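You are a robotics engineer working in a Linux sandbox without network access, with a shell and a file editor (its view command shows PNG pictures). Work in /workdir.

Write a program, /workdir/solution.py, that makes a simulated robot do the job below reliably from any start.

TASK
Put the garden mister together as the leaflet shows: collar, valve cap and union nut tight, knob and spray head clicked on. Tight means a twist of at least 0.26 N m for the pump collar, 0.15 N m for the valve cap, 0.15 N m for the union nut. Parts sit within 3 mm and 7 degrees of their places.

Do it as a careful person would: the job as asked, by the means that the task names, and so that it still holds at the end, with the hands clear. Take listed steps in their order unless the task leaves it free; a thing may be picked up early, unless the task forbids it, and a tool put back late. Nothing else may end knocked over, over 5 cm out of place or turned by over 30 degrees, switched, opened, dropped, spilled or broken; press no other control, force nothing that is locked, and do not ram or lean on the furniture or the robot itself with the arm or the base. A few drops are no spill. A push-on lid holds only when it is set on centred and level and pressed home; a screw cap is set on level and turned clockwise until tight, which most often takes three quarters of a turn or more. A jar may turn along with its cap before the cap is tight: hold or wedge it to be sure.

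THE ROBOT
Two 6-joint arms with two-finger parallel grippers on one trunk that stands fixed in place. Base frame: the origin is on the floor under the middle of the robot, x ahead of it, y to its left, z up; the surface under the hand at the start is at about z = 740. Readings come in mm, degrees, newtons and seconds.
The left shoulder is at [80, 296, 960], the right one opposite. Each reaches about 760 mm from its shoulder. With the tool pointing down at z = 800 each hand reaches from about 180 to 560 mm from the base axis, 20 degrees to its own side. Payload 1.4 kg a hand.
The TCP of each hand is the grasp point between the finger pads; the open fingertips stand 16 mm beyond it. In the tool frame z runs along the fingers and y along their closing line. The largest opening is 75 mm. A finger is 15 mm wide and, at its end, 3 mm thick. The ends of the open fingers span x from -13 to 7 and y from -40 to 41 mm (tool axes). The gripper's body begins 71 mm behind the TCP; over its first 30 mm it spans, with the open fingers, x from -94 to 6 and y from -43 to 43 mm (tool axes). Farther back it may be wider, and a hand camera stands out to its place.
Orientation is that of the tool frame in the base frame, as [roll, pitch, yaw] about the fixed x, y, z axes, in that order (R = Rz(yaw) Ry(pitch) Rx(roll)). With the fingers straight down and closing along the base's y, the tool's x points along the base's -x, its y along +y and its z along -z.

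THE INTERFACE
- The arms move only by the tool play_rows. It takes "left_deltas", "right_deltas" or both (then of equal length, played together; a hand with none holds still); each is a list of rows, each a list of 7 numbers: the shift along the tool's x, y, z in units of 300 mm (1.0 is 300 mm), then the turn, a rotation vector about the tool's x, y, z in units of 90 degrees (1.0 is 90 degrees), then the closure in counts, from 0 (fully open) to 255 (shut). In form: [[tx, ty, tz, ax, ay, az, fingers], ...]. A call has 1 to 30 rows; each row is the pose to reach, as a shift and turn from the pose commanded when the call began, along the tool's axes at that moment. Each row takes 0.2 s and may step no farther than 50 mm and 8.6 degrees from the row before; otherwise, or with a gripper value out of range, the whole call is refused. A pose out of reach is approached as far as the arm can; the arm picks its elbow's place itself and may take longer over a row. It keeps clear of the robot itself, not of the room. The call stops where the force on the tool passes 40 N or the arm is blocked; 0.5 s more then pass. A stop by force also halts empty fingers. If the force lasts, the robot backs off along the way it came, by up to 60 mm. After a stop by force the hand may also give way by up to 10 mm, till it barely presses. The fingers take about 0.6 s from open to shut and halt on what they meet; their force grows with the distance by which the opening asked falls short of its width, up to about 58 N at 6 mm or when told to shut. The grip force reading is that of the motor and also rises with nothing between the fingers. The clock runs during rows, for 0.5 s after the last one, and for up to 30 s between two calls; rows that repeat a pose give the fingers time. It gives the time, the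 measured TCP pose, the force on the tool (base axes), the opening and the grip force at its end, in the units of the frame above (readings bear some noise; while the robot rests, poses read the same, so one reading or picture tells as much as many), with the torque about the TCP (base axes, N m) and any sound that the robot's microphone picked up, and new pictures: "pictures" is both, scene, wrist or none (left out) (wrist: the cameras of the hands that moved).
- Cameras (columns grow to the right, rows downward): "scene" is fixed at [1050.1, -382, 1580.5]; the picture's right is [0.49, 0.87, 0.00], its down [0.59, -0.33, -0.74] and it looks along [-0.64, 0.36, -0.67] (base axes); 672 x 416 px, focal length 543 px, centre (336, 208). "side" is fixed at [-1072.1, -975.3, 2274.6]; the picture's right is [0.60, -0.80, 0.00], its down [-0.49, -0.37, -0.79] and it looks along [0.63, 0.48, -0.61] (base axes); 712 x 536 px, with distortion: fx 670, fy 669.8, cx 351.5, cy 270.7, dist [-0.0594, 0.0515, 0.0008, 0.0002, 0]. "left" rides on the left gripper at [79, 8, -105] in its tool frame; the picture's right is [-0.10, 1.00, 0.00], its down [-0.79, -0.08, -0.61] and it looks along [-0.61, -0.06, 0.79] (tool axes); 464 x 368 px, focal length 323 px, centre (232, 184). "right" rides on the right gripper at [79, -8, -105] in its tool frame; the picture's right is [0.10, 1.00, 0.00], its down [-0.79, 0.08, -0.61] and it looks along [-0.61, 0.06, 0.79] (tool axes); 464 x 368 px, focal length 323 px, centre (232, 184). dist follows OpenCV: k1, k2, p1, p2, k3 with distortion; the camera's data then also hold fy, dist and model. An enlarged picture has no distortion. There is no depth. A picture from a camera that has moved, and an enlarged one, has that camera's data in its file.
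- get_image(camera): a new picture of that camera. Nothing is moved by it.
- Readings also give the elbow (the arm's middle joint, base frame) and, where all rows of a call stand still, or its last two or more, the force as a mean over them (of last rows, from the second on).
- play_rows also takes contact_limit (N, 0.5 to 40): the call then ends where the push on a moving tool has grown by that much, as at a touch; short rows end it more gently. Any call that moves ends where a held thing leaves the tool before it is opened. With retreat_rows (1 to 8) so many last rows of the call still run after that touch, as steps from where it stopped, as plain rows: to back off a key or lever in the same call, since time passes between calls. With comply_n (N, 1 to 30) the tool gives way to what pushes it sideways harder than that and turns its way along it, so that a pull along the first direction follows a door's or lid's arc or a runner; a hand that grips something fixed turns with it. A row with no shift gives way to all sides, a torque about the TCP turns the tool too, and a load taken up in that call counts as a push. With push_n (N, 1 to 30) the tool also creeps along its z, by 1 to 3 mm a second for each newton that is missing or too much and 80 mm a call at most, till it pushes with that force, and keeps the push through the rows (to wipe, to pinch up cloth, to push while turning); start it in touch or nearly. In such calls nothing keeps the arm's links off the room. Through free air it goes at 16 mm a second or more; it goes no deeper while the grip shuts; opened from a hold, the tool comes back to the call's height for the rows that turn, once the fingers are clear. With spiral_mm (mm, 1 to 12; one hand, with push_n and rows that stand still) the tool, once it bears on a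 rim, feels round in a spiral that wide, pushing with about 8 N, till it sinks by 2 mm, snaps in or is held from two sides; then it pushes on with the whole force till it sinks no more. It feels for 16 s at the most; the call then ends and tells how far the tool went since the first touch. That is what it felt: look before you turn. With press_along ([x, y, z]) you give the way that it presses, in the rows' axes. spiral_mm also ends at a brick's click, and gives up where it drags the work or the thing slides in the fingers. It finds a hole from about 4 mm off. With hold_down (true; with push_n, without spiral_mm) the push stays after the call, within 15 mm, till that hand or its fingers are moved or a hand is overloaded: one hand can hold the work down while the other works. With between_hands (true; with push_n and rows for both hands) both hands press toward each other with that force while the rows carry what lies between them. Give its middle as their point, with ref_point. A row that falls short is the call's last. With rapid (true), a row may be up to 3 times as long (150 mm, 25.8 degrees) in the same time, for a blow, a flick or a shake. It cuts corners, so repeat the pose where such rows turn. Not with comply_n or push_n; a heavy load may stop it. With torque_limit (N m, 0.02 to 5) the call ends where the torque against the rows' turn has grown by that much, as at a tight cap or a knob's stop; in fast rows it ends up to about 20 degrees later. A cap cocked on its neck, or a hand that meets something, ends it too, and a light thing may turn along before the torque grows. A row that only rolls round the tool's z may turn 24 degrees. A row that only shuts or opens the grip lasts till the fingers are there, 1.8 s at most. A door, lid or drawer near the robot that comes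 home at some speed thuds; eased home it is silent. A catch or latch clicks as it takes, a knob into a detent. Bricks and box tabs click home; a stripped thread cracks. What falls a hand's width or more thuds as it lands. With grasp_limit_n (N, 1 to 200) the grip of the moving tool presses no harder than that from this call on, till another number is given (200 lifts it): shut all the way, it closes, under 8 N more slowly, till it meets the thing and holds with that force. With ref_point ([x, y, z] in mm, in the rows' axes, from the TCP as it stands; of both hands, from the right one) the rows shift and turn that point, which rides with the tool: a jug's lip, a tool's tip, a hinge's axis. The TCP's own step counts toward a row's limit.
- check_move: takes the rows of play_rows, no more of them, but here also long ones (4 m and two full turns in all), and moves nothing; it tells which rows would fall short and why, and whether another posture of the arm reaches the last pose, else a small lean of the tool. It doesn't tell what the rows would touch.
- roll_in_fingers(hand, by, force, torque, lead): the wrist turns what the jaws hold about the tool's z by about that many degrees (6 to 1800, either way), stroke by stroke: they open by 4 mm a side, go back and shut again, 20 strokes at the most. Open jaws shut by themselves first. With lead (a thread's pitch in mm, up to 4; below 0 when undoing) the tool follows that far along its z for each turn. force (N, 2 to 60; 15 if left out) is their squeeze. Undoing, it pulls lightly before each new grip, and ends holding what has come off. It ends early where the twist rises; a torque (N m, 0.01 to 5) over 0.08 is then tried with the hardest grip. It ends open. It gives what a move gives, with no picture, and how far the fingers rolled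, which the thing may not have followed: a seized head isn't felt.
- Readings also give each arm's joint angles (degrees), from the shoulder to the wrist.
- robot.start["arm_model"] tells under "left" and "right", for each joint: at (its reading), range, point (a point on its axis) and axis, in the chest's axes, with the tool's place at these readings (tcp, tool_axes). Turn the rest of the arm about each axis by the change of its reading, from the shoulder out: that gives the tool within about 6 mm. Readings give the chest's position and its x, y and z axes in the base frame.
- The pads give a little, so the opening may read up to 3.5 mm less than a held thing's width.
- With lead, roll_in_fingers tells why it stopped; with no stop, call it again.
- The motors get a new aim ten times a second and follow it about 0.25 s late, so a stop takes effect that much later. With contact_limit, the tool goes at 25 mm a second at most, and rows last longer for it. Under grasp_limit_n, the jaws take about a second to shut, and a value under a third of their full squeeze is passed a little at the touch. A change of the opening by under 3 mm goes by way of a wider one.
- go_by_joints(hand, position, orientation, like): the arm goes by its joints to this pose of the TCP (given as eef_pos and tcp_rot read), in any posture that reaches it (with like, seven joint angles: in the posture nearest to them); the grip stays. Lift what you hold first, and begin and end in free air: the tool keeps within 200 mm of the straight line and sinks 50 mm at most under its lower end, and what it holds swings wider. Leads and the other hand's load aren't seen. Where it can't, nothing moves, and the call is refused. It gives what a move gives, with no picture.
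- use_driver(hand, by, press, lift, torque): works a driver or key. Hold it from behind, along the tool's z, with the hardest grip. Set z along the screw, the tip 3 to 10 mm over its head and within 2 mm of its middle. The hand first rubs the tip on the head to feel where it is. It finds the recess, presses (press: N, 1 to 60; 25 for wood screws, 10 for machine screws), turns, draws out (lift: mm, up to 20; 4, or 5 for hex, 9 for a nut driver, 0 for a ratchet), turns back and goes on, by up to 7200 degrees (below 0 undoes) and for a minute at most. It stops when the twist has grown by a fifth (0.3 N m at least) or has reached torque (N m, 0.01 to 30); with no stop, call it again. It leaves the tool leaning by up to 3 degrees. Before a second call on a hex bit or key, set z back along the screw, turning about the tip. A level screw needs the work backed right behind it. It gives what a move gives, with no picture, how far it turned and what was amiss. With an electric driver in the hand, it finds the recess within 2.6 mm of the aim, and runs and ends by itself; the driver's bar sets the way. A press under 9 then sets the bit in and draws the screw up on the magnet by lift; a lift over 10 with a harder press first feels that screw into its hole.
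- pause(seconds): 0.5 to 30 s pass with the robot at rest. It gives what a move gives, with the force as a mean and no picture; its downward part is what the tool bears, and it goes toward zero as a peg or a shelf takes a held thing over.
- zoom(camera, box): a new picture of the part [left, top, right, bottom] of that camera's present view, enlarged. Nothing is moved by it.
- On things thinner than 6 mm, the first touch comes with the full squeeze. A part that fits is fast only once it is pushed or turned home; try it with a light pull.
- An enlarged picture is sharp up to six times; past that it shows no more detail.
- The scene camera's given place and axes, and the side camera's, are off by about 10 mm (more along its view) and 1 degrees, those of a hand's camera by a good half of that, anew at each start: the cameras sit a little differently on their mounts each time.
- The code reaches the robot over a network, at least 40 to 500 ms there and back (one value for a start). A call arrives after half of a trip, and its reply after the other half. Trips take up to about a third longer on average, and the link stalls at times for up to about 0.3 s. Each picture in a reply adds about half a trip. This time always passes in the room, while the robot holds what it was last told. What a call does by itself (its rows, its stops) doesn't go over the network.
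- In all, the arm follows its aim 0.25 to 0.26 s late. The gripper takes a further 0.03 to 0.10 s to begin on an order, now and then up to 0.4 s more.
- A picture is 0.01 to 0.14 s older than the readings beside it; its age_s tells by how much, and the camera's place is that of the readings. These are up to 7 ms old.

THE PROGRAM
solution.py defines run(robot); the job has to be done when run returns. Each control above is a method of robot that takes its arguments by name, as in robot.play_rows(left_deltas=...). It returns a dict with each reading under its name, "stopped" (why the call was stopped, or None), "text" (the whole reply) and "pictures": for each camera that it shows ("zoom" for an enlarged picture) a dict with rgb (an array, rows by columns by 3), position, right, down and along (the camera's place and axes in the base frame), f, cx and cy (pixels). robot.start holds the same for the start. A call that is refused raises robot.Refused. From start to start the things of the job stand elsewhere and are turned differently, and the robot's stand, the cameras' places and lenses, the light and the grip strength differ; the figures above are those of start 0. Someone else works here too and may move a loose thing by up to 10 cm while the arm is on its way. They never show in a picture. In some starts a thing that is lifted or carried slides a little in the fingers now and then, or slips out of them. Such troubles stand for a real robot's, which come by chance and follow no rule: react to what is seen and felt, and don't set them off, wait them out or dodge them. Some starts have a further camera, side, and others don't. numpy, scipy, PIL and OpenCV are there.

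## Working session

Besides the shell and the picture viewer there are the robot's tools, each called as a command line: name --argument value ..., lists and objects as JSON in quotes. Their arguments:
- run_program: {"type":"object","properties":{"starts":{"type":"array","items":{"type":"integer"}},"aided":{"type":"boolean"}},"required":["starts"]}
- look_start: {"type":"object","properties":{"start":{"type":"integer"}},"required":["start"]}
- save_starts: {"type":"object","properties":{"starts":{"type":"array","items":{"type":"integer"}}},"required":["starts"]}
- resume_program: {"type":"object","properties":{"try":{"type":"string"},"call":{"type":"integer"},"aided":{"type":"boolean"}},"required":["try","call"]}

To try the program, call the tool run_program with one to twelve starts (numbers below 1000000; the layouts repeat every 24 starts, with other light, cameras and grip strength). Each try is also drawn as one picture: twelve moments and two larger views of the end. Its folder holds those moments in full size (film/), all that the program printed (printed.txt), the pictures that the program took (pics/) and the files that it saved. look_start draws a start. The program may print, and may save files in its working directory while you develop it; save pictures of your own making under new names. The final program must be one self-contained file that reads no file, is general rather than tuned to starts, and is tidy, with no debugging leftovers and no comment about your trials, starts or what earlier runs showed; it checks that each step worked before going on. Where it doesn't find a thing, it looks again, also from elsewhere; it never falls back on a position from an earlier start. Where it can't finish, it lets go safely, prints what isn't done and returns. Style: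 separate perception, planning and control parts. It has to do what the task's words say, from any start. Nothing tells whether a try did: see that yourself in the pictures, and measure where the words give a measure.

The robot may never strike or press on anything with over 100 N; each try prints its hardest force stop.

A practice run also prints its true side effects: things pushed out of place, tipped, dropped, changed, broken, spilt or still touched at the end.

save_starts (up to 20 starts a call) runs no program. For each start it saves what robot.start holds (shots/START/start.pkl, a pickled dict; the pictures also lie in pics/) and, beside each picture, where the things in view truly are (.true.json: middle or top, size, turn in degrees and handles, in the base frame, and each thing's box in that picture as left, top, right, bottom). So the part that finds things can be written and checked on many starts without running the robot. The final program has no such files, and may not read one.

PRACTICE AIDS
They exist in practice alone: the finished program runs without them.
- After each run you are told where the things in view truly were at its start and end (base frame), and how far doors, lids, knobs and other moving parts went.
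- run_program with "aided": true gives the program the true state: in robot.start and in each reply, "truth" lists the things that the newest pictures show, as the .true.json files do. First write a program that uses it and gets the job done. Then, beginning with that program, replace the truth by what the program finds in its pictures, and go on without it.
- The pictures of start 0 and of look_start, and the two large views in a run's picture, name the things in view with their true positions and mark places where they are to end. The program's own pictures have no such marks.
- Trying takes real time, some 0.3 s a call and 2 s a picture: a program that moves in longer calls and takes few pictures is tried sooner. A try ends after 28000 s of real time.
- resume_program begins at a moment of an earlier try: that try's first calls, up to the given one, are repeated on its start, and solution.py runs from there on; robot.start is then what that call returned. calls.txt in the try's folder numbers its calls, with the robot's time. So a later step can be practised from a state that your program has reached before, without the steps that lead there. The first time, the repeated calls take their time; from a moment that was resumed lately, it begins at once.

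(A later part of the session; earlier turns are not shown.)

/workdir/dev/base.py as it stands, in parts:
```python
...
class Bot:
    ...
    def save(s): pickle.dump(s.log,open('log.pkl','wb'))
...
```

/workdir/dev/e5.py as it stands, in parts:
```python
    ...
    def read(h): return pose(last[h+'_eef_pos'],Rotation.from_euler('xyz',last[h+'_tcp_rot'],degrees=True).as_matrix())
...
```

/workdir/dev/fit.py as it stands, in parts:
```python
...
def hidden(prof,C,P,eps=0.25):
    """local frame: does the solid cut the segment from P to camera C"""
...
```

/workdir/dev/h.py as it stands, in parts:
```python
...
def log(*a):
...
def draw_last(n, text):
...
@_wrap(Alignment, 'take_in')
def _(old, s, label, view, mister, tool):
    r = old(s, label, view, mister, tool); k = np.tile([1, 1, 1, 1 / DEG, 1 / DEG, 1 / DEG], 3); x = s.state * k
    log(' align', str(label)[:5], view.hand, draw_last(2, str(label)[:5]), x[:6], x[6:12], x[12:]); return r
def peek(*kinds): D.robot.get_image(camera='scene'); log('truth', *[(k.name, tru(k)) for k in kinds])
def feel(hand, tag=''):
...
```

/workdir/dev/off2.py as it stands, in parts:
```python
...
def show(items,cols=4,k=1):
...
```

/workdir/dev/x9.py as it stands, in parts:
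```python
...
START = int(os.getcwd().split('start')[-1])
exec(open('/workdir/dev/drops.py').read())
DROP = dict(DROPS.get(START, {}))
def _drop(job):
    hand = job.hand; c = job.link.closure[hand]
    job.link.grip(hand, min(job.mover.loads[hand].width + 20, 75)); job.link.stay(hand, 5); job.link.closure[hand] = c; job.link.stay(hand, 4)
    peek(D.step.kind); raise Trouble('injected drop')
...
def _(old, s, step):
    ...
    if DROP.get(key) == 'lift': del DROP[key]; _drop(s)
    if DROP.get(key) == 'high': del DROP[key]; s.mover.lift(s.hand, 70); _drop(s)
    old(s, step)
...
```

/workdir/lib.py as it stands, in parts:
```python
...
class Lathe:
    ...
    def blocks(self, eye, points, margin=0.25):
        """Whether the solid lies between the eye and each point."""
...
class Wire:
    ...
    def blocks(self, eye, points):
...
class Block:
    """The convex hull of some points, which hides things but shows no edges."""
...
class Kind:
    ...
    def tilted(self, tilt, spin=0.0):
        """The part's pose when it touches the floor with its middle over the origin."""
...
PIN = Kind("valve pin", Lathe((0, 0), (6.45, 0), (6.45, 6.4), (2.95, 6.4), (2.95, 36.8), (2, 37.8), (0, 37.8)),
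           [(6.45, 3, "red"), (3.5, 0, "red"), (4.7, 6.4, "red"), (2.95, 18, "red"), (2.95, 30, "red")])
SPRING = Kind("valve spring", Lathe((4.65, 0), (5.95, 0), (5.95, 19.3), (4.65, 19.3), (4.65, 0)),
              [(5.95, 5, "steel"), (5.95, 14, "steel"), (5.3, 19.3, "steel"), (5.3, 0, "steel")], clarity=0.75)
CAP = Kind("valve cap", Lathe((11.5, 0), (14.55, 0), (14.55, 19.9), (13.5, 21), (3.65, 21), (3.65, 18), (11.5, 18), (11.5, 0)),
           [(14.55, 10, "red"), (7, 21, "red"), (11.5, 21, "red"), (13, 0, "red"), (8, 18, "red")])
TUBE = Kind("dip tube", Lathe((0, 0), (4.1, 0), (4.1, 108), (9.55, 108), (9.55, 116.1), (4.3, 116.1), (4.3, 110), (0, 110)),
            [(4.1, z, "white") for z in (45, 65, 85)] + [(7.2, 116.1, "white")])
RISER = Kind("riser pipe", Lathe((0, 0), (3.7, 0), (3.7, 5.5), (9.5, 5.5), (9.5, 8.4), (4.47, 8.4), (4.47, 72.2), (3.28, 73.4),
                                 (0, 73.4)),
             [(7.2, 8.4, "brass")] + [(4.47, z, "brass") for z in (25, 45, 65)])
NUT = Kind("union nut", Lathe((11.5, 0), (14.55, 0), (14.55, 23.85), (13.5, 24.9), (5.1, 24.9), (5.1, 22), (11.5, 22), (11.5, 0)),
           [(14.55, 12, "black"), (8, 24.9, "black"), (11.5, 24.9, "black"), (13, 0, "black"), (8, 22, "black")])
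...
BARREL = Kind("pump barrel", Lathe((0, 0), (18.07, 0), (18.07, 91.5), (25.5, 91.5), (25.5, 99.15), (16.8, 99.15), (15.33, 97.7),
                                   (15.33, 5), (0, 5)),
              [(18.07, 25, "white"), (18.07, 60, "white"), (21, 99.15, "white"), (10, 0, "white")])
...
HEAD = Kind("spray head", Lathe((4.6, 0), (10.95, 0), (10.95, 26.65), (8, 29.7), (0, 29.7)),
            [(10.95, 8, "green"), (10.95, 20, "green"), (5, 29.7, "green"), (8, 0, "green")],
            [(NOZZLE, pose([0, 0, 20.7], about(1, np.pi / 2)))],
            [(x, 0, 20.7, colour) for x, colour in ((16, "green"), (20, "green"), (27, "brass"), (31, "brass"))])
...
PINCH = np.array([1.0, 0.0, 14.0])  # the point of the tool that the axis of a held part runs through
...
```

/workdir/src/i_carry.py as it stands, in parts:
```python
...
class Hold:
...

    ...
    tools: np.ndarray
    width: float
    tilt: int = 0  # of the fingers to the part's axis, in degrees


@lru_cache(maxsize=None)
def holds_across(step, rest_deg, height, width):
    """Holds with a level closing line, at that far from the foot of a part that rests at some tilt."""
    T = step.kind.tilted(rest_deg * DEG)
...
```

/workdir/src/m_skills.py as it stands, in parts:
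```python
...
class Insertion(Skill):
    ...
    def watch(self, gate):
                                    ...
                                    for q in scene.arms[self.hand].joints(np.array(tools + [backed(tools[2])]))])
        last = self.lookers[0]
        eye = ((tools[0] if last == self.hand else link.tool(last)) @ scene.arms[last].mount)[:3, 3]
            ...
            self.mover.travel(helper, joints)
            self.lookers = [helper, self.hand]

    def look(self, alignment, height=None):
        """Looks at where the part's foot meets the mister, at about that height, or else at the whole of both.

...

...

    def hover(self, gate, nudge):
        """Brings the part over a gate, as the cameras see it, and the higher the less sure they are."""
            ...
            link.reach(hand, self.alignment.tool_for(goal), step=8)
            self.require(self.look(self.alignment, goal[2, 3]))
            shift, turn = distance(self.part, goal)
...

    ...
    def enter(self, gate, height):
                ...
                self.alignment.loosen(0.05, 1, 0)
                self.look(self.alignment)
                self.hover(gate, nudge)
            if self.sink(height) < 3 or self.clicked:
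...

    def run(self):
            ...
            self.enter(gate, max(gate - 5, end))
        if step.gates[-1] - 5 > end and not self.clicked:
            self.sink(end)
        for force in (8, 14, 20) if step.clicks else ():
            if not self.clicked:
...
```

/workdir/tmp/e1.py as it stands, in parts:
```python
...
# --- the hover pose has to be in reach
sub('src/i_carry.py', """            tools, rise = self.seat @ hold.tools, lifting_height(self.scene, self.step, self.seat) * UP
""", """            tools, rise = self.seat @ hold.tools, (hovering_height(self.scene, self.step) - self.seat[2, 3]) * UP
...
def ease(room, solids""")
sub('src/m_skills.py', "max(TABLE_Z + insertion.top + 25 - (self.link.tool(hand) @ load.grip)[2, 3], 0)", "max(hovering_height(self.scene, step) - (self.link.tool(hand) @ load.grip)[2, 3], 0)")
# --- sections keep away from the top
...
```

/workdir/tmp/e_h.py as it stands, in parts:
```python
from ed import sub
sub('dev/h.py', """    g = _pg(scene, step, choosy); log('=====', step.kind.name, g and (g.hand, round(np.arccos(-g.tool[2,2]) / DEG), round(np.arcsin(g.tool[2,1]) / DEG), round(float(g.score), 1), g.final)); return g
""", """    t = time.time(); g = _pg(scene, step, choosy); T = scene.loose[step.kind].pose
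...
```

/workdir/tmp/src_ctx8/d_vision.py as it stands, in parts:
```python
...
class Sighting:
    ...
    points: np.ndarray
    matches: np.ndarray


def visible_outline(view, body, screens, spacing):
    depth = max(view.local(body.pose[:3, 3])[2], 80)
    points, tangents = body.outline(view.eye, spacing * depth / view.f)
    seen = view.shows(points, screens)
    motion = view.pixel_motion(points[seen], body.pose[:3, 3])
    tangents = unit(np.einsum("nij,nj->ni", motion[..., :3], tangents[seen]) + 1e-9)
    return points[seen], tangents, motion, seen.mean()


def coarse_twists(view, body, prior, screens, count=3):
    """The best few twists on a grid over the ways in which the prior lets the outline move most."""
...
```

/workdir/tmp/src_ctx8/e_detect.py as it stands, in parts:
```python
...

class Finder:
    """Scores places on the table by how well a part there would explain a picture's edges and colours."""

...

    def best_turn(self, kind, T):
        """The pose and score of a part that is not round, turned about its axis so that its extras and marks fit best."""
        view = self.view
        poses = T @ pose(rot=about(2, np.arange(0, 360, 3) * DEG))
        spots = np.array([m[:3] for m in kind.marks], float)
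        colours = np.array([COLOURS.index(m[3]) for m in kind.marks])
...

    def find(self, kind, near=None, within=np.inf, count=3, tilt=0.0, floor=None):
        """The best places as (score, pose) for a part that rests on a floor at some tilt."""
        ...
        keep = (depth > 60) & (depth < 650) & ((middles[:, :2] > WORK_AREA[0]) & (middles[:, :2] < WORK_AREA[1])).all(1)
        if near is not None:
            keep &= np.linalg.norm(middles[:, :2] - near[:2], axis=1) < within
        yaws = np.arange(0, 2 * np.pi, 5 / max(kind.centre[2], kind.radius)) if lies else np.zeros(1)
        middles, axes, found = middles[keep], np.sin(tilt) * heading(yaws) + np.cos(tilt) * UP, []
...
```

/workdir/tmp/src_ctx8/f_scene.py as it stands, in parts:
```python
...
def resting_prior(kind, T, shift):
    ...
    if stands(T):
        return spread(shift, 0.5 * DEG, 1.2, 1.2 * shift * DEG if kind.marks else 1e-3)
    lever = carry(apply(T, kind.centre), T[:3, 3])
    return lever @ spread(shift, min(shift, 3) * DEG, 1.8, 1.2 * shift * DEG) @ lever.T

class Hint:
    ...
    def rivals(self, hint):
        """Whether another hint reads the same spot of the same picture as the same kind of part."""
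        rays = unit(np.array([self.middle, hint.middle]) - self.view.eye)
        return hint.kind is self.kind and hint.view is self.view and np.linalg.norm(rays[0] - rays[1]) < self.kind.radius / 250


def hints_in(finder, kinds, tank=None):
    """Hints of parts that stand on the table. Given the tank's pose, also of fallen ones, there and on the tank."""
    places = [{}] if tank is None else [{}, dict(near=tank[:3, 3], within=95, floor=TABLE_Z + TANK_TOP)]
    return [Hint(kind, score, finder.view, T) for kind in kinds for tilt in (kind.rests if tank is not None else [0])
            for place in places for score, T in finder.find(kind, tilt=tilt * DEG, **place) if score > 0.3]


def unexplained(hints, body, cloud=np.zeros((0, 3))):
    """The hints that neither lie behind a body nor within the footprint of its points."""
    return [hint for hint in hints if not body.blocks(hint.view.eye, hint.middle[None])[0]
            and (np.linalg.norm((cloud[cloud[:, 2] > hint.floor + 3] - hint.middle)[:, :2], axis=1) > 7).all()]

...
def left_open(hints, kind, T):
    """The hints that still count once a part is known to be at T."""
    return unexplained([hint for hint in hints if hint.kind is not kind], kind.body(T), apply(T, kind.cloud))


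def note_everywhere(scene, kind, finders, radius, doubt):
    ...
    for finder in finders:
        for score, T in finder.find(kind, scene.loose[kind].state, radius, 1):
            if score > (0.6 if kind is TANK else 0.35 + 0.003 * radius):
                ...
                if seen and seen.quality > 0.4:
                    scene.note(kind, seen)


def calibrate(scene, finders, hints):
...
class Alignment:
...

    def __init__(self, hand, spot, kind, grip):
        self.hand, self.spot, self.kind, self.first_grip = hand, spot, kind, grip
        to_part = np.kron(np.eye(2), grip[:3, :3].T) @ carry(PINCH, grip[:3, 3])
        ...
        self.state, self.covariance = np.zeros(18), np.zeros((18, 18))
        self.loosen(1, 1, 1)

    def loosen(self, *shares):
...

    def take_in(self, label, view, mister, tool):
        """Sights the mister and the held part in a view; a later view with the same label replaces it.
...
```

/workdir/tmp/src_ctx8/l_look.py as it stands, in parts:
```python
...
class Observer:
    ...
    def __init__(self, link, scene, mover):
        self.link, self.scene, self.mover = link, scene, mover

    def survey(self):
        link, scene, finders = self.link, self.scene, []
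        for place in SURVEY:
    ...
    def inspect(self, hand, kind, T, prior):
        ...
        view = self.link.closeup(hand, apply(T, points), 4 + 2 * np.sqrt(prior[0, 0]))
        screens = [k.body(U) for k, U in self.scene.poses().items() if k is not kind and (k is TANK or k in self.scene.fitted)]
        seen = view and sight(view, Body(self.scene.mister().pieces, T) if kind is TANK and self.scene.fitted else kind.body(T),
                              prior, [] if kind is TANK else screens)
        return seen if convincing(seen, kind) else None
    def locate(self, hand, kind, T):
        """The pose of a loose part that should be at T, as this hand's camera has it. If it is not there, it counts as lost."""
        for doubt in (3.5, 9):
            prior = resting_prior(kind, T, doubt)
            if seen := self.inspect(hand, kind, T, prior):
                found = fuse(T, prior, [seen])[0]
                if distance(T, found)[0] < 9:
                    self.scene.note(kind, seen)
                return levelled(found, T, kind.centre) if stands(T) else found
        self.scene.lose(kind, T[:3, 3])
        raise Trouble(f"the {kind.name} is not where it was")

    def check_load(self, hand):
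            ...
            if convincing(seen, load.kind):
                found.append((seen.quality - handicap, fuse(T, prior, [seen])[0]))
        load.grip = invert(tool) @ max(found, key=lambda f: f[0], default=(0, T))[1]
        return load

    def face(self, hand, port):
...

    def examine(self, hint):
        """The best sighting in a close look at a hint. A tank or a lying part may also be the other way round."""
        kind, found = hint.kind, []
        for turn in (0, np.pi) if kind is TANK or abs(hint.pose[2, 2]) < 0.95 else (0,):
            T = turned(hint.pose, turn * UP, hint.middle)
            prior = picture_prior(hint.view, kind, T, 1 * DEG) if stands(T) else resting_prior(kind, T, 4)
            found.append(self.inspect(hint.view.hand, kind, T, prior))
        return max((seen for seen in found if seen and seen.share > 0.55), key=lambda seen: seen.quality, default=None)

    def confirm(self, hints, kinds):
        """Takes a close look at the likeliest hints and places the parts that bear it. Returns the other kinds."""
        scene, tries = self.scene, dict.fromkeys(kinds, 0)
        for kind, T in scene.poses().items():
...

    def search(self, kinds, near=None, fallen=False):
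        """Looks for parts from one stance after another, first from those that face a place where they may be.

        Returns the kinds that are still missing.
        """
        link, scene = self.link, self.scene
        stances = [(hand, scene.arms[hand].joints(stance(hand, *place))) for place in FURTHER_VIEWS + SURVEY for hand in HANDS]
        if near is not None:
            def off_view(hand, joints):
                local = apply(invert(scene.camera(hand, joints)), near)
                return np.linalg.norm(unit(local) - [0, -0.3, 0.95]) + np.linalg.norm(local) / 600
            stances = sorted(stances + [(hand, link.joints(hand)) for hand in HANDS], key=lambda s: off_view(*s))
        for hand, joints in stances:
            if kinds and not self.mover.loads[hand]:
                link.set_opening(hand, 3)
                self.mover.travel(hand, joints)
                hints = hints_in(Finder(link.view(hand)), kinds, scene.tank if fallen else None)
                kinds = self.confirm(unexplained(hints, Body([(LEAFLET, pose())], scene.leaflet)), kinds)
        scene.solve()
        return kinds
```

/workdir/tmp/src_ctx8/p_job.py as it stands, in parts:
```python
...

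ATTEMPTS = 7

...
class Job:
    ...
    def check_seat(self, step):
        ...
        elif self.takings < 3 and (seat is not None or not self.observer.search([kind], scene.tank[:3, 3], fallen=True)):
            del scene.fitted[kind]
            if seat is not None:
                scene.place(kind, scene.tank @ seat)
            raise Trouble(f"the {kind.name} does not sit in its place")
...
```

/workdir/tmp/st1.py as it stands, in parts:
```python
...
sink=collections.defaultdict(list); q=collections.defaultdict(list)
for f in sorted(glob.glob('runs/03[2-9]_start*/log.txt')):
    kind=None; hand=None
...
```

```bash
cd /workdir; cat > tmp/e2.py <<'EOF'
from ed import sub, span
s=open('/workdir/src/f_scene.py').read()
i=s.index('    def take_in(self, label, view, mister, tool):')
s=s[:i]+'''    def take_in(self, label, views, mister, tool):
        """Sights the mister and then the held part in some views, which replace earlier ones with the same label.

        Returns how well each view shows the two: 0 where one is hidden, and -1 where it fails to show.
        """
        found = np.zeros((len(views), 2))
        for of_part, (i, view) in product((0, 1), enumerate(views)):
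            bodies = [Body(body.pieces, self.seen_by(view.hand) @ body.pose) for body in (mister, self.kind.body(self.part(tool)))]
            effect, body = self.effect(view.hand, tool if of_part else None), bodies.pop(of_part).about(self.spot)
            exposed, prior = exposure(view, body, bodies), 1.5 * effect @ self.covariance @ effect.T + spread(0.8, 0.3 * DEG)
            seen = exposed > 0.15 and sight(view, body, prior, bodies)
            found[i, of_part] = seen.quality if seen and seen.quality > 0.38 else -1 if exposed > 0.5 else 0
            self.evidence.pop((label, view.hand, of_part), None)
            if found[i, of_part] > 0:
                covariance, ray = invert(seen.information + invert(spread(100, 1))), self.spot - view.eye
                twist = effect @ self.state + twist_between(body.pose, seen.pose) + covariance @ seen.pull
                covariance = covariance + spread(0.12 + 70 / view.f, 0.4 * DEG) + block_diag(np.outer(ray, ray) * 1e-4, 0, 0, 0)
                self.evidence[label, view.hand, of_part] = effect.T @ invert(covariance) @ np.column_stack([effect, twist])
            total = sum(self.evidence.values(), self.prior)
            self.covariance = invert(total[:, :18])
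            self.state = self.covariance @ total[:, 18]
        return found


'''
open('/workdir/src/f_scene.py','w').write(s)
sub('src/f_scene.py', "    def __init__(self, hand, spot, kind, grip):\n        self.hand, self.spot, self.kind, self.first_grip", "    def __init__(self, hand, spot, kind, grip, slid):\n        self.hand, self.spot, self.kind, self.first_grip")
sub('src/f_scene.py', "        self.loosen(1, 1, 1)\n", "        self.loosen(1, 1, 2 if slid else 1)\n")
sub('src/f_scene.py', "        return spread(shift, 0.5 * DEG, 1.2, 1.2 * shift", "        return spread(shift, 0.5 * DEG, 0.5 + shift / 2, 1.2 * shift")
sub('src/f_scene.py', "min(shift, 3) * DEG, 1.8, 1.2", "min(shift, 3) * DEG, 1 + shift / 2, 1.2")
sub('src/d_vision.py', "def coarse_twists(", '''def exposure(view, body, screens):
    """Of a body's outline within the picture, the share that is not hidden."""
    points = body.outline(view.eye, 4 * max(view.local(body.pose[:3, 3])[2], 80) / view.f)[0]
    return view.shows(points, screens).sum() / max(view.frames(view.project(points)).sum(), 60)


def coarse_twists(''')
sub('src/d_vision.py', '''    matches: np.ndarray

''', '''    matches: np.ndarray

    @property
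    def weak_side(self):
        """How well the outline is matched in the three worst of eight directions from its middle."""
        pixels = self.view.project(self.points)
        pixels -= (pixels.min(0) + pixels.max(0)) / 2
        spans, axes = np.linalg.eigh(np.cov(pixels.T))
        sectors = np.round(bearing(pixels @ axes / np.sqrt(spans + 1)) / (np.pi / 4)) % 8
        return np.mean(sorted(self.matches[sectors == sector].mean() for sector in np.unique(sectors))[:3])

''')
sub('src/i_carry.py', """    width: float
    final: bool


@dataclass
class Raking""", """    width: float
    final: bool
    slid: bool = False


@dataclass
class Raking""")
sub('src/l_look.py', """                found.append((seen.quality - handicap, fuse(T, prior, [seen])[0]))
        load.grip = invert(tool) @ max(found, key=lambda f: f[0], default=(0, T))[1]
        return load
""", """                found.append((seen.quality - handicap, fuse(T, prior, [seen])[0], handicap > 0))
        _, T, slid = max(found, key=lambda f: f[0], default=(0, T, True))
        load.grip, load.slid = invert(tool) @ T, load.slid or slid
        return load
""")
s=open('/workdir/src/m_skills.py').read()
i=s.index('    def look(self, alignment, height=None):'); j=s.index('    def hover(self, gate, nudge):')
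s=s[:i]+'''    def views(self, height):
        """Views of where the part's foot meets the mister, at about that height, or else of the whole of both."""
        kind, alignment = self.kind, self.alignment
        if height is None:
            points = np.concatenate([apply(self.scene.tank, TANK.cloud[TANK.cloud[:, 2] > TANK_TOP + 1]),
                                     apply(self.part, kind.cloud)])
        else:
            ring = np.append(alignment.spot[:2], height - 5) + max(kind.radius, 12) * heading(np.arange(8) * np.pi / 4)
            points = np.concatenate([ring, ring - 16 * UP, apply(self.part, kind.cloud[kind.cloud[:, 2] < 28])])
        return list(filter(None, [self.link.closeup(hand, apply(alignment.seen_by(hand), points), 6) for hand in self.lookers]))

    def look(self, height=None, other_guesses=()):
        """Brings the alignment up to date. If a camera misses the part, that may have slid in the fingers."""
        views, mister, tool = self.views(height), self.scene.mister(), self.link.tool(self.hand)
        found, self.alignment = max(((guess.take_in(height, views, mister, tool), guess)
                                     for guess in (self.alignment, *other_guesses)), key=lambda f: f[0][:, 1].sum())
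        if (found[:, 1] < 0).any():
            looser = copy(self.alignment)
            looser.loosen(1, 1, 3.5)
            again = looser.take_in(height, views, mister, tool)
            found, self.alignment = (again, looser) if again.sum() > found.sum() + 1.2 else (found, self.alignment)
        if not (found > 0).any(0).all():
            raise Trouble(f"the {self.kind.name} and the tank do not show as expected")

    def first_look(self):
        """A part that is not round may have turned as it was gripped, so several turns are tried."""
        load, spot = self.observer.check_load(self.hand), self.above(self.step.gates[0])[:3, 3]
        self.alignment, *others = [Alignment(self.hand, spot, self.kind, load.grip @ pose(rot=about(2, spin * DEG)), load.slid)
                                   for spin in ((0, -7, 7, -14, 14) if self.kind.marks else (0,))]
        self.look(None, others)

'''+s[j:]
open('/workdir/src/m_skills.py','w').write(s)
sub('src/m_skills.py', "self.require(self.look(self.alignment, goal[2, 3]))", "self.look(goal[2, 3])")
sub('src/m_skills.py', "                self.look(self.alignment)\n", "                self.look()\n")
sub('src/m_skills.py', "self.lookers = [helper, self.hand]", "self.lookers = [self.hand, helper]")
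sub('src/m_skills.py', "last = self.lookers[0]", "last = self.lookers[-1]")
sub('src/m_skills.py', """        if step.gates[-1] - 5 > end and not self.clicked:
            self.sink(end)
""", """        if step.gates[-1] - 5 > end and not self.clicked and self.sink(end) > 12:
            raise Trouble(f"the {self.kind.name} is stuck on its way in")
""")
EOF
cd tmp; python3 e2.py; cd ..; sed -n 1,30p src/a_geometry.py; grep -n "def bearing" -A3 src/a_geometry.py; sed -n '/^TRAY_SIZE/,/^def find_furniture/p' src/e_detect.py; grep -n "^class Block" -A14 src/b_parts.py
```

```text
"""Assembles the garden mister with two arms and their hand cameras.

Lengths are in mm and angles in radians unless a name says otherwise. A pose is a 4 x 4 matrix.
The file runs from models (parts, arms) over perception and planning to control and the job itself.
"""
import re
from dataclasses import dataclass, field, replace
from functools import cached_property, lru_cache
from itertools import product

import cv2
import numpy as np
from scipy.linalg import block_diag
from scipy.spatial import ConvexHull, cKDTree
from scipy.spatial.transform import Rotation

# ======================================================================================
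# Geometry
# ======================================================================================

DEG = np.pi / 180
UP = np.array([0.0, 0.0, 1.0])
HANDS = ("left", "right")
TABLE_Z = 740.0
TRAY_Z = 744.0


class Trouble(Exception):
    """A step did not work out."""

40:def bearing(v):
41-    return np.arctan2(v[..., 1], v[..., 0])
42-
43-
TRAY_SIZE, TRAY_RIM_Z = np.array([330.0, 260.0]), 753.0
LEAFLET_WIDTH = 420.0
LEAFLET = Block([(x, side * LEAFLET_WIDTH / 2, z) for side in (-1, 1) for x, z in ((0, 0), (185, 236), (185, 0))])


def find_furniture(finders, tank):
69:class Block:
70-    """The convex hull of some points, which hides things but shows no edges."""
71-
72-    def __init__(self, corners, margin=0.0):
73-        hull = ConvexHull(corners)
74-        self.planes = np.unique(hull.equations.round(5), axis=0) - [0, 0, 0, margin]
75-        self.triangles = hull.points[hull.simplices]
76-
77-    def blocks(self, eye, points):
78-        start = points @ self.planes[:, :3].T + self.planes[:, 3]
79-        rate = (eye - points) @ self.planes[:, :3].T + 1e-9
80-        enter = np.where(rate < 0, -start / rate, 0).max(1)
81-        return enter < np.where(rate > 0, -start / rate, 1).min(1)
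82-
83-    def edges(self, eye, step):
```

```bash
cd /workdir; cat > tmp/e3.py <<'EOF'
from ed import sub, span
sub('src/a_geometry.py', "import re\nfrom dataclasses", "import re\nfrom copy import copy\nfrom dataclasses")
sub('src/e_detect.py', "LEAFLET_WIDTH = 420.0\n", """TRAY_RIM = [(Block(box(np.array([-length, length]) / 2, (width / 2 - 6, width / 2), (0, TRAY_RIM_Z - TABLE_Z))),
             pose(rot=about(2, i * np.pi / 2))) for i, (length, width) in enumerate([TRAY_SIZE, TRAY_SIZE[::-1]] * 2)]
LEAFLET_WIDTH = 420.0
""")
sub('src/e_detect.py', '''    def best_turn(self, kind, T):
        """The pose and score of a part that is not round, turned about its axis so that its extras and marks fit best."""
        view = self.view
        poses = T @ pose(rot=about(2, np.arange(0, 360, 3) * DEG))
''', '''    def best_turn(self, kind, T):
        """The pose and score of a part that is not round, turned about its axis so that its extras and marks fit best."""
        view = self.view
        poses = possible_turns(T)
''')
sub('src/e_detect.py', '''class Finder:
''', '''def possible_turns(T):
    """The ways in which a part that is not round can be turned about its axis. A lying one rests on its nozzle."""
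    poses = T @ pose(rot=about(2, np.arange(0, 360, 3) * DEG))
    return poses if abs(T[2, 2]) > 0.95 else np.array(
        [min(poses[side * poses[:, 2, 1] > 0], key=lambda U: abs(U[2, 0] + 0.15)) for side in (-1, 1)])


class Finder:
''')
sub('src/f_scene.py', '''def hints_in(finder, kinds, tank=None):
    """Hints of parts that stand on the table. Given the tank's pose, also of fallen ones, there and on the tank."""
    places = [{}] if tank is None else [{}, dict(near=tank[:3, 3], within=95, floor=TABLE_Z + TANK_TOP)]
    return [Hint(kind, score, finder.view, T) for kind in kinds for tilt in (kind.rests if tank is not None else [0])
            for place in places for score, T in finder.find(kind, tilt=tilt * DEG, **place) if score > 0.3]
''', '''def hints_in(finder, kinds, near=np.zeros(3), within=np.inf, tank=None):
    """Hints of parts that stand on the table. Given the tank's pose, also of fallen ones, there and on the tank."""
    places = [(near, within, None)] + ([] if tank is None else [(tank[:3, 3], 95, TABLE_Z + TANK_TOP)])
    return [Hint(kind, score, finder.view, T) for kind in kinds for tilt in ([0] if tank is None else kind.rests)
            for place in places for score, T in finder.find(kind, *place, tilt=tilt * DEG)
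            if score > 0.3 and np.linalg.norm((T[:3, 3] - near)[:2]) < within + kind.height]
''')
sub('src/e_detect.py', "def find(self, kind, near=None, within=np.inf, count=3, tilt=0.0, floor=None):", "def find(self, kind, near, within, floor=None, count=3, tilt=0.0):")
sub('src/e_detect.py', """        if near is not None:
            keep &= np.linalg.norm(middles[:, :2] - near[:2], axis=1) < within
""", """        keep &= np.linalg.norm(middles[:, :2] - near[:2], axis=1) < within
""")
sub('src/f_scene.py', "finder.find(kind, scene.loose[kind].state, radius, 1)", "finder.find(kind, scene.loose[kind].state, radius, count=1)")
sub('src/f_scene.py', '''        """Whether another hint reads the same spot of the same picture as the same kind of part."""
        rays = unit(np.array([self.middle, hint.middle]) - self.view.eye)
        return hint.kind is self.kind and hint.view is self.view and np.linalg.norm(rays[0] - rays[1]) < self.kind.radius / 250
''', '''        """Whether another hint reads the same spot, seen from the same place, as the same kind of part."""
        rays = unit(np.array([self.middle, hint.middle]) - self.view.eye)
        return (hint.kind is self.kind and np.linalg.norm(hint.view.eye - self.view.eye) < 10
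                and np.linalg.norm(rays[0] - rays[1]) < self.kind.radius / 250)
''')
sub('src/f_scene.py', '''    """The hints that neither lie behind a body nor within the footprint of its points."""
    return [hint for hint in hints if not body.blocks(hint.view.eye, hint.middle[None])[0]
''', '''    """The hints that neither lie in line with a body nor within the footprint of its points."""
    return [hint for hint in hints if not body.blocks(hint.view.eye, (hint.middle + beyond * (hint.middle - hint.view.eye))[None])[0]
''')
sub('src/f_scene.py', "def unexplained(hints, body, cloud=np.zeros((0, 3))):", "def unexplained(hints, body, cloud=np.zeros((0, 3)), beyond=0):")
sub('src/f_scene.py', '''    return [hint for hint in hints if not body.blocks(hint.view.eye, (hint.middle + beyond * (hint.middle - hint.view.eye))[None])[0]
''', '''    return [hint for hint in hints if not body.blocks(hint.view.eye, hint.middle[None])[0]
''')
sub('src/f_scene.py', "def unexplained(hints, body, cloud=np.zeros((0, 3)), beyond=0):", "def unexplained(hints, body, cloud=np.zeros((0, 3))):")
sub('src/f_scene.py', "neither lie in line with a body", "neither lie behind a body")
sub('src/f_scene.py', '''    """The hints that still count once a part is known to be at T."""
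    return unexplained([hint for hint in hints if hint.kind is not kind], kind.body(T), apply(T, kind.cloud))
''', '''    """The hints that still count once a part is known to be at T. What seems to lie on the tank may be a part beyond it."""
    hints = [hint for hint in hints if hint.kind is not kind and (kind is TANK or hint.floor < TRAY_RIM_Z or not kind.body(T).blocks(
        hint.view.eye, (3 * hint.middle - 2 * hint.view.eye)[None])[0])]
    return unexplained(hints, kind.body(T), apply(T, kind.cloud))
''')
# observer
sub('src/l_look.py', '''        self.link, self.scene, self.mover = link, scene, mover

    def survey''', '''        self.link, self.scene, self.mover = link, scene, mover
        self.followed = []  # hints that a search has led to; if it has to be repeated, they may have been false

    def survey''')
sub('src/l_look.py', '''        screens = [k.body(U) for k, U in self.scene.poses().items() if k is not kind and (k is TANK or k in self.scene.fitted)]
''', '''        screens = [k.body(U) for k, U in self.scene.poses().items() if k is not kind and (k is TANK or k in self.scene.fitted)]
        screens += [Body(TRAY_RIM, tray) for tray in self.scene.trays]
''')
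sub('src/l_look.py', '''        for doubt in (3.5, 9):
            prior = resting_prior(kind, T, doubt)
            if seen := self.inspect(hand, kind, T, prior):
                found = fuse(T, prior, [seen])[0]
                if distance(T, found)[0] < 9:
                    self.scene.note(kind, seen)
                return levelled(found, T, kind.centre) if stands(T) else found
        self.scene.lose(kind, T[:3, 3])
''', '''        for doubt in (3.5, 9):
            prior = resting_prior(kind, T, doubt)
            if seen := self.inspect(hand, kind, T, prior):
                found = fuse(T, prior, [seen])[0]
                if distance(T, found)[0] < 12:
                    self.scene.note(kind, seen)
                return levelled(found, T, kind.centre) if stands(T) else found
        self.scene.lose(kind, T[:3, 3] if stands(T) else self.scene.lost_at)
''')
s=open('/workdir/src/l_look.py').read()
i=s.index('    def examine(self, hint):'); j=s.index('    def confirm(self')
s=s[:i]+'''    def examine(self, hint):
        """The best sighting in a close look at a hint. A tank or a lying part may also be the other way round."""
        kind, lies, found = hint.kind, abs(hint.pose[2, 2]) < 0.95, []
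        for turn in (0, np.pi) if kind is TANK or lies else (0,):
            T = turned(hint.pose, turn * UP, hint.middle)
            for T in possible_turns(T) if lies and kind.marks else [T]:
                prior = picture_prior(hint.view, kind, T, 1 * DEG) if stands(T) else resting_prior(kind, T, 4)
                seen = self.inspect(hint.view.hand, kind, T, prior)
                found += [seen] if seen and seen.share > 0.5 and (stands(T) or seen.weak_side > 0.2) else []
        return max(found, key=lambda seen: seen.quality, default=None)

'''+s[j:]
i=s.index('    def search(self, kinds')
s=s[:i]+'''    def search(self, kinds, near=None, fallen=False):
        """Looks for parts from one stance after another, at first only around a place where they may be.

        Returns the kinds that are still missing.
        """
        link, scene = self.link, self.scene
        stances = [(hand, scene.arms[hand].joints(stance(hand, *place))) for place in FURTHER_VIEWS + SURVEY for hand in HANDS]
        rounds = [(stances, np.zeros(3), np.inf)]
        if near is not None:
            def off_view(hand, joints):
                local = apply(invert(scene.camera(hand, joints)), near)
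                return np.linalg.norm(unit(local) - [0, -0.3, 0.95]) + np.linalg.norm(local) / 600
            stances = sorted(stances + [(hand, link.joints(hand)) for hand in HANDS], key=lambda s: off_view(*s))
            rounds = [(stances[:4], near, 125), (stances, near, np.inf)]
        for stances, *region in rounds:
            for hand, joints in stances:
                if kinds and not self.mover.loads[hand]:
                    link.set_opening(hand, 3)
                    self.mover.travel(hand, joints)
                    hints = [hint for hint in hints_in(Finder(link.view(hand)), kinds, *region, scene.tank if fallen else None)
                             if not any(map(hint.rivals, self.followed))]
                    kinds = self.confirm(unexplained(hints, Body([(LEAFLET, pose())], scene.leaflet)), kinds)
        scene.solve()
        return kinds


'''
open('/workdir/src/l_look.py','w').write(s)
sub('src/l_look.py', """                scene.note(kind, seen)
                hints = left_open""", """                scene.note(kind, seen)
                self.followed += [] if stands(seen.pose) and best.floor < TRAY_RIM_Z else [best]
                hints = left_open""")
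sub('src/l_look.py', "# hints that a search has led to; if it has to be repeated, they may have been false", "# hints of fallen parts that were believed; they may be why a search has to be repeated")
sub('src/p_job.py', """            del scene.fitted[kind]
            if seat""", """            del scene.fitted[kind]
            scene.lost_at = apply(scene.tank, [step.port, 0, 0])
            if seat""")
EOF
cd tmp; python3 e3.py; cd ..; ./build.sh; cd tmp; cat > t42.py <<'EOF'
from ck import *
cases=[(1,'collar',HEAD,762,[726.1,-321.3,750.7],90,1),(1,'collar',HEAD,785,[760.5,-326.6,750.6],90,1),(1,'collar',HEAD,814,[746.8,-321.6,752.2],90,1),(1,'collar',HEAD,885,[729.4,-322.3,752],90,1),
(10,'survey',PIN,76,[495.4,-156.9,748],96,1),(10,'survey',PIN,99,[441,-280.4,749.8],96,1),(10,'pin',SPRING,161,[393.4,-25.7,865.3],90,0),(10,'pin',SPRING,168,[733.3,-85.7,748.1],90,0),
(3,'cap',TUBE,218,[581.8,-182.3,801.5],180,0),(3,'pipe',NUT,343,[281.5,-61.8,753.2],180,0),
(3,'seal',BARREL,531,[442.5,151.4,880.7],85,0),(3,'seal',BARREL,558,[737.7,198.1,764.7],85,0),(3,'seal',BARREL,652,[578.4,60.5,881.6],85,0),(3,'seal',BARREL,744,[498.3,530,764.4],85,0),(3,'seal',BARREL,752,[442.7,569.7,763.2],85,0),(3,'seal',BARREL,793,[581.2,58.7,882.8],85,0),
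(5,'survey',PIN,78,[629.5,-508.2,748.4],96,0),(5,'spring',CAP,637,[315.7,23.3,752.5],180,1),(5,'spring',CAP,680,[401.4,-300.1,756.9],90,1),(5,'tube',RISER,1087,[495.9,-219.4,748.9],94,1),(5,'tube',RISER,1111,[359.4,-79,750.3],94,1),(5,'seal',BARREL,1294,[548.2,249.4,764.5],85,1)]
ims=[]
for s,ck,kind,n,mid,tilt,true in cases:
    d=f'/workdir/runs/035_start{s}'; job=load(f'{d}/ck_{ck}.pkl'); L=job.link; sc=job.scene
    hand=[l.split()[2] for l in open(d+'/log.txt') if l.startswith(f'[{n}] inspect')][0]
    L.reply=dict(L.reply); L.reply[hand+'_width']=3; v=L.as_view(hand,zoom(d,n)); v.screens=[v.screens[HANDS.index(hand)]]
    best=None
    for yaw in (np.arange(0,360,15) if tilt<170 else [0]):
        T=pose(np.zeros(3),about(2,yaw*DEG))@kind.tilted(tilt*DEG); T=shifted(T,mid-apply(T,kind.centre))
        for T in (possible_turns(T) if kind.marks else [T]):
            r=sight(v,kind.body(T),resting_prior(kind,T,4),[sc.mister()]+[Body(TRAY_RIM,t) for t in sc.trays])
            if r and r.share>0.5 and (not best or r.quality>best.quality): best=r
    if not best: print(s,kind.name,n,true,'none'); continue
    print(s,kind.name,n,'TRUE ' if true else 'false',f'q {best.quality:.2f} share {best.share:.2f} weak {best.weak_side:.2f}',flush=True)
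    im=np.array(v.picture['rgb']).copy()
    for u in v.project(best.points): cv2.circle(im,tuple(int(x) for x in u),1,(0,255,0),-1)
    im=np.ascontiguousarray(im[::-1,::-1]); cv2.putText(im,f'{n} {true} {best.quality:.2f} {best.weak_side:.2f}',(4,30),0,1.1,(255,255,0),3); ims.append(cv2.resize(im,(232,184)))
while len(ims)%6: ims.append(ims[0]*0)
Image.fromarray(np.vstack([np.hstack(ims[i:i+6]) for i in range(0,len(ims),6)])).save('v.png')
EOF
rm -f v.png; OMP_NUM_THREADS=1 python3 t42.py
```

```text
1 spray head 762 TRUE  q 0.72 share 0.86 weak 0.63
1 spray head 785 TRUE  q 0.67 share 1.00 weak 0.50
1 spray head 814 TRUE  q 0.69 share 1.00 weak 0.62
1 spray head 885 TRUE  q 0.69 share 0.90 weak 0.60
10 valve pin 76 TRUE  q 0.51 share 0.70 weak 0.45
10 valve pin 99 TRUE  q 0.56 share 1.00 weak 0.33
10 valve spring 161 false q 0.53 share 1.00 weak 0.17
10 valve spring 168 false q 0.33 share 0.78 weak 0.19
3 dip tube 218 false q 0.54 share 1.00 weak 0.28
3 union nut 343 false q 0.59 share 1.00 weak 0.38
3 pump barrel 531 false q 0.69 share 0.64 weak 0.06
3 pump barrel 558 false q 0.38 share 1.00 weak 0.11
3 pump barrel 652 false q 0.65 share 0.64 weak 0.09
3 pump barrel 744 false q 0.53 share 0.65 weak 0.18
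3 pump barrel 752 false q 0.54 share 0.75 weak 0.11
3 pump barrel 793 false q 0.64 share 0.64 weak 0.09
5 valve pin 78 false q 0.50 share 1.00 weak 0.34
5 valve cap 637 TRUE  q 0.48 share 1.00 weak 0.39
5 valve cap 680 TRUE  q 0.59 share 1.00 weak 0.50
5 riser pipe 1087 TRUE  q 0.52 share 0.92 weak 0.49
5 riser pipe 1111 TRUE  q 0.64 share 0.69 weak 0.30
5 pump barrel 1294 TRUE  q 0.64 share 1.00 weak 0.52
```

View /workdir/tmp/v.png

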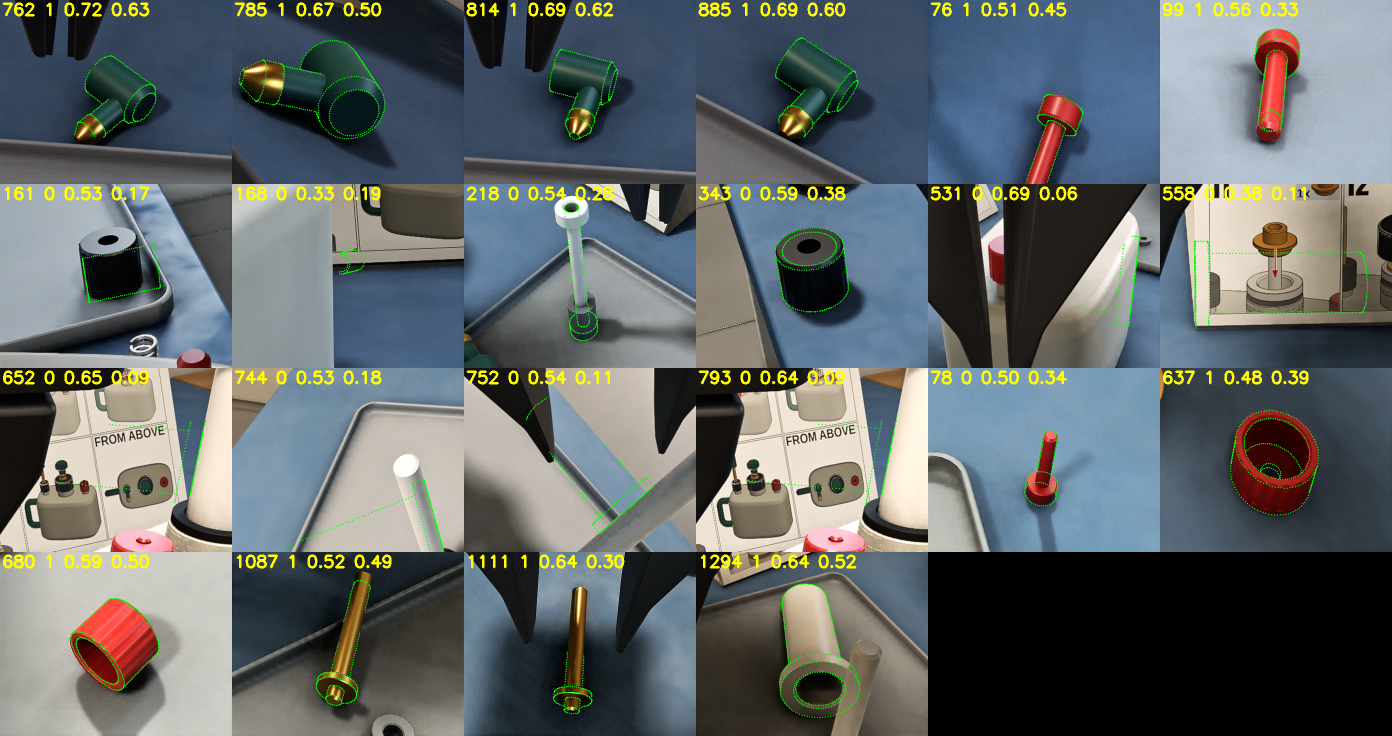

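```bash
cd /workdir; cat > tmp/e4.py <<'EOF'
from ed import sub, span
sub('src/l_look.py', "seen.weak_side > 0.2)", "seen.weak_side > 0.24)")
sub('src/p_job.py', "ATTEMPTS = 7", "ATTEMPTS = 9")
sub('dev/h.py', """def _(old, s, label, view, mister, tool):
    r = old(s, label, view, mister, tool); k = np.tile([1, 1, 1, 1 / DEG, 1 / DEG, 1 / DEG], 3); x = s.state * k
    log(' align', str(label)[:5], view.hand, draw_last(2, str(label)[:5]), x[:6], x[6:12], x[12:]); return r
""", """def _(old, s, label, views, mister, tool):
    LAST.clear(); r = old(s, label, views, mister, tool); k = np.tile([1, 1, 1, 1 / DEG, 1 / DEG, 1 / DEG], 3); x = s.state * k; L = list(LAST); q = []
    for v, f in zip(views, r): LAST[:] = [l for l in L if l[0] is v]; q += [v.hand, draw_last(2, str(label)[:5]), 'MISS' * int((f < 0).any())]
    log(' align', str(label)[:5], *q, x[:6], x[6:12], x[12:]); return r
""")
sub('dev/x9.py', """    if DROP.get(key) == 'high'""", """    if DROP.get(key) == 'tilt':
        del DROP[key]; s.mover.lift(s.hand, 15); T = s.link.aim(s.hand); s.link.slide(s.hand, turned(T, 50 * DEG * T[:3, 1], apply(T, PINCH))); _drop(s)
    if DROP.get(key) == 'high'""")
sub('dev/x9.py', "DROP = dict(DROPS.get(START, {}))\n", """DROP = dict(DROPS.get(START, {}))
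if START not in SCREW:
    Job.finish = lambda s, step: (s.check_seat(step), s.done.append(step))
""")
EOF
cd tmp; python3 e4.py; cd ..; cat > dev/drops.py <<'EOF'
SCREW = {1, 2}
DROPS = {3: dict(spring='tilt', cap='tilt', pipe='tilt', bush='tilt', head='tilt'),
         5: dict(nut='tilt', collar='tilt', plunger='tilt', knob='tilt')}
EOF
./build.sh dev/h.py dev/x9.py; cd tmp; (OMP_NUM_THREADS=1 python3 t22.py 0 1 2 3 4 5 > o1.txt &  OMP_NUM_THREADS=1 python3 t22.py 6 7 8 9 10 11 > o2.txt; wait); cat o1.txt o2.txt | cut -c1-420
```

```text
0 23s spri:l45w12 -3.7 | head:r-0w22 -0.0->[ 400. -200.] 0 4s | head:l30w22 -1.0
1 24s coll:l-0w60 -0.3->[420. -40.] 0 5s | coll:r45w58 -1.5 | head:RAKE r lean62 [-70.  -1.] -1.8 q3 33 3s | head:r50w22 -2.0->[440. 100.] 0 4s | head:l45w22 -1.5
2 16s 
3 20s spri:r-0w12 -0.8->[360. -40.] 0 5s | spri:l15w12 -1.2
4 24s head:r-0w22 -0.4->[ 360. -260.] 0 9s | head:l40w22 -1.5
5 12s 
   off dip tube
6 15s tube:r60w19 -3.6 | nut:r-0w28 -0.0->[440. -20.] 0 3s | nut:l40w28 -1.4
7 16s head:r50w22 -4.4
8 20s head:l-0w22 -0.0->[340.  60.] 0 4s | head:l35w22 -1.2
9 16s head:r50w22 -3.9
10 31s head:r10w22 -0.4->[ 380. -100.] 0 8s | head:r40w22 -1.5 | knob:RAKE l lean62 [-70.  -4.] -1.9 q3 32 4s | knob:l45w40 -1.5
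11 27s head:r25w22 -1.1->[ 400. -200.] 0 7s | head:l35w22 -1.4
```

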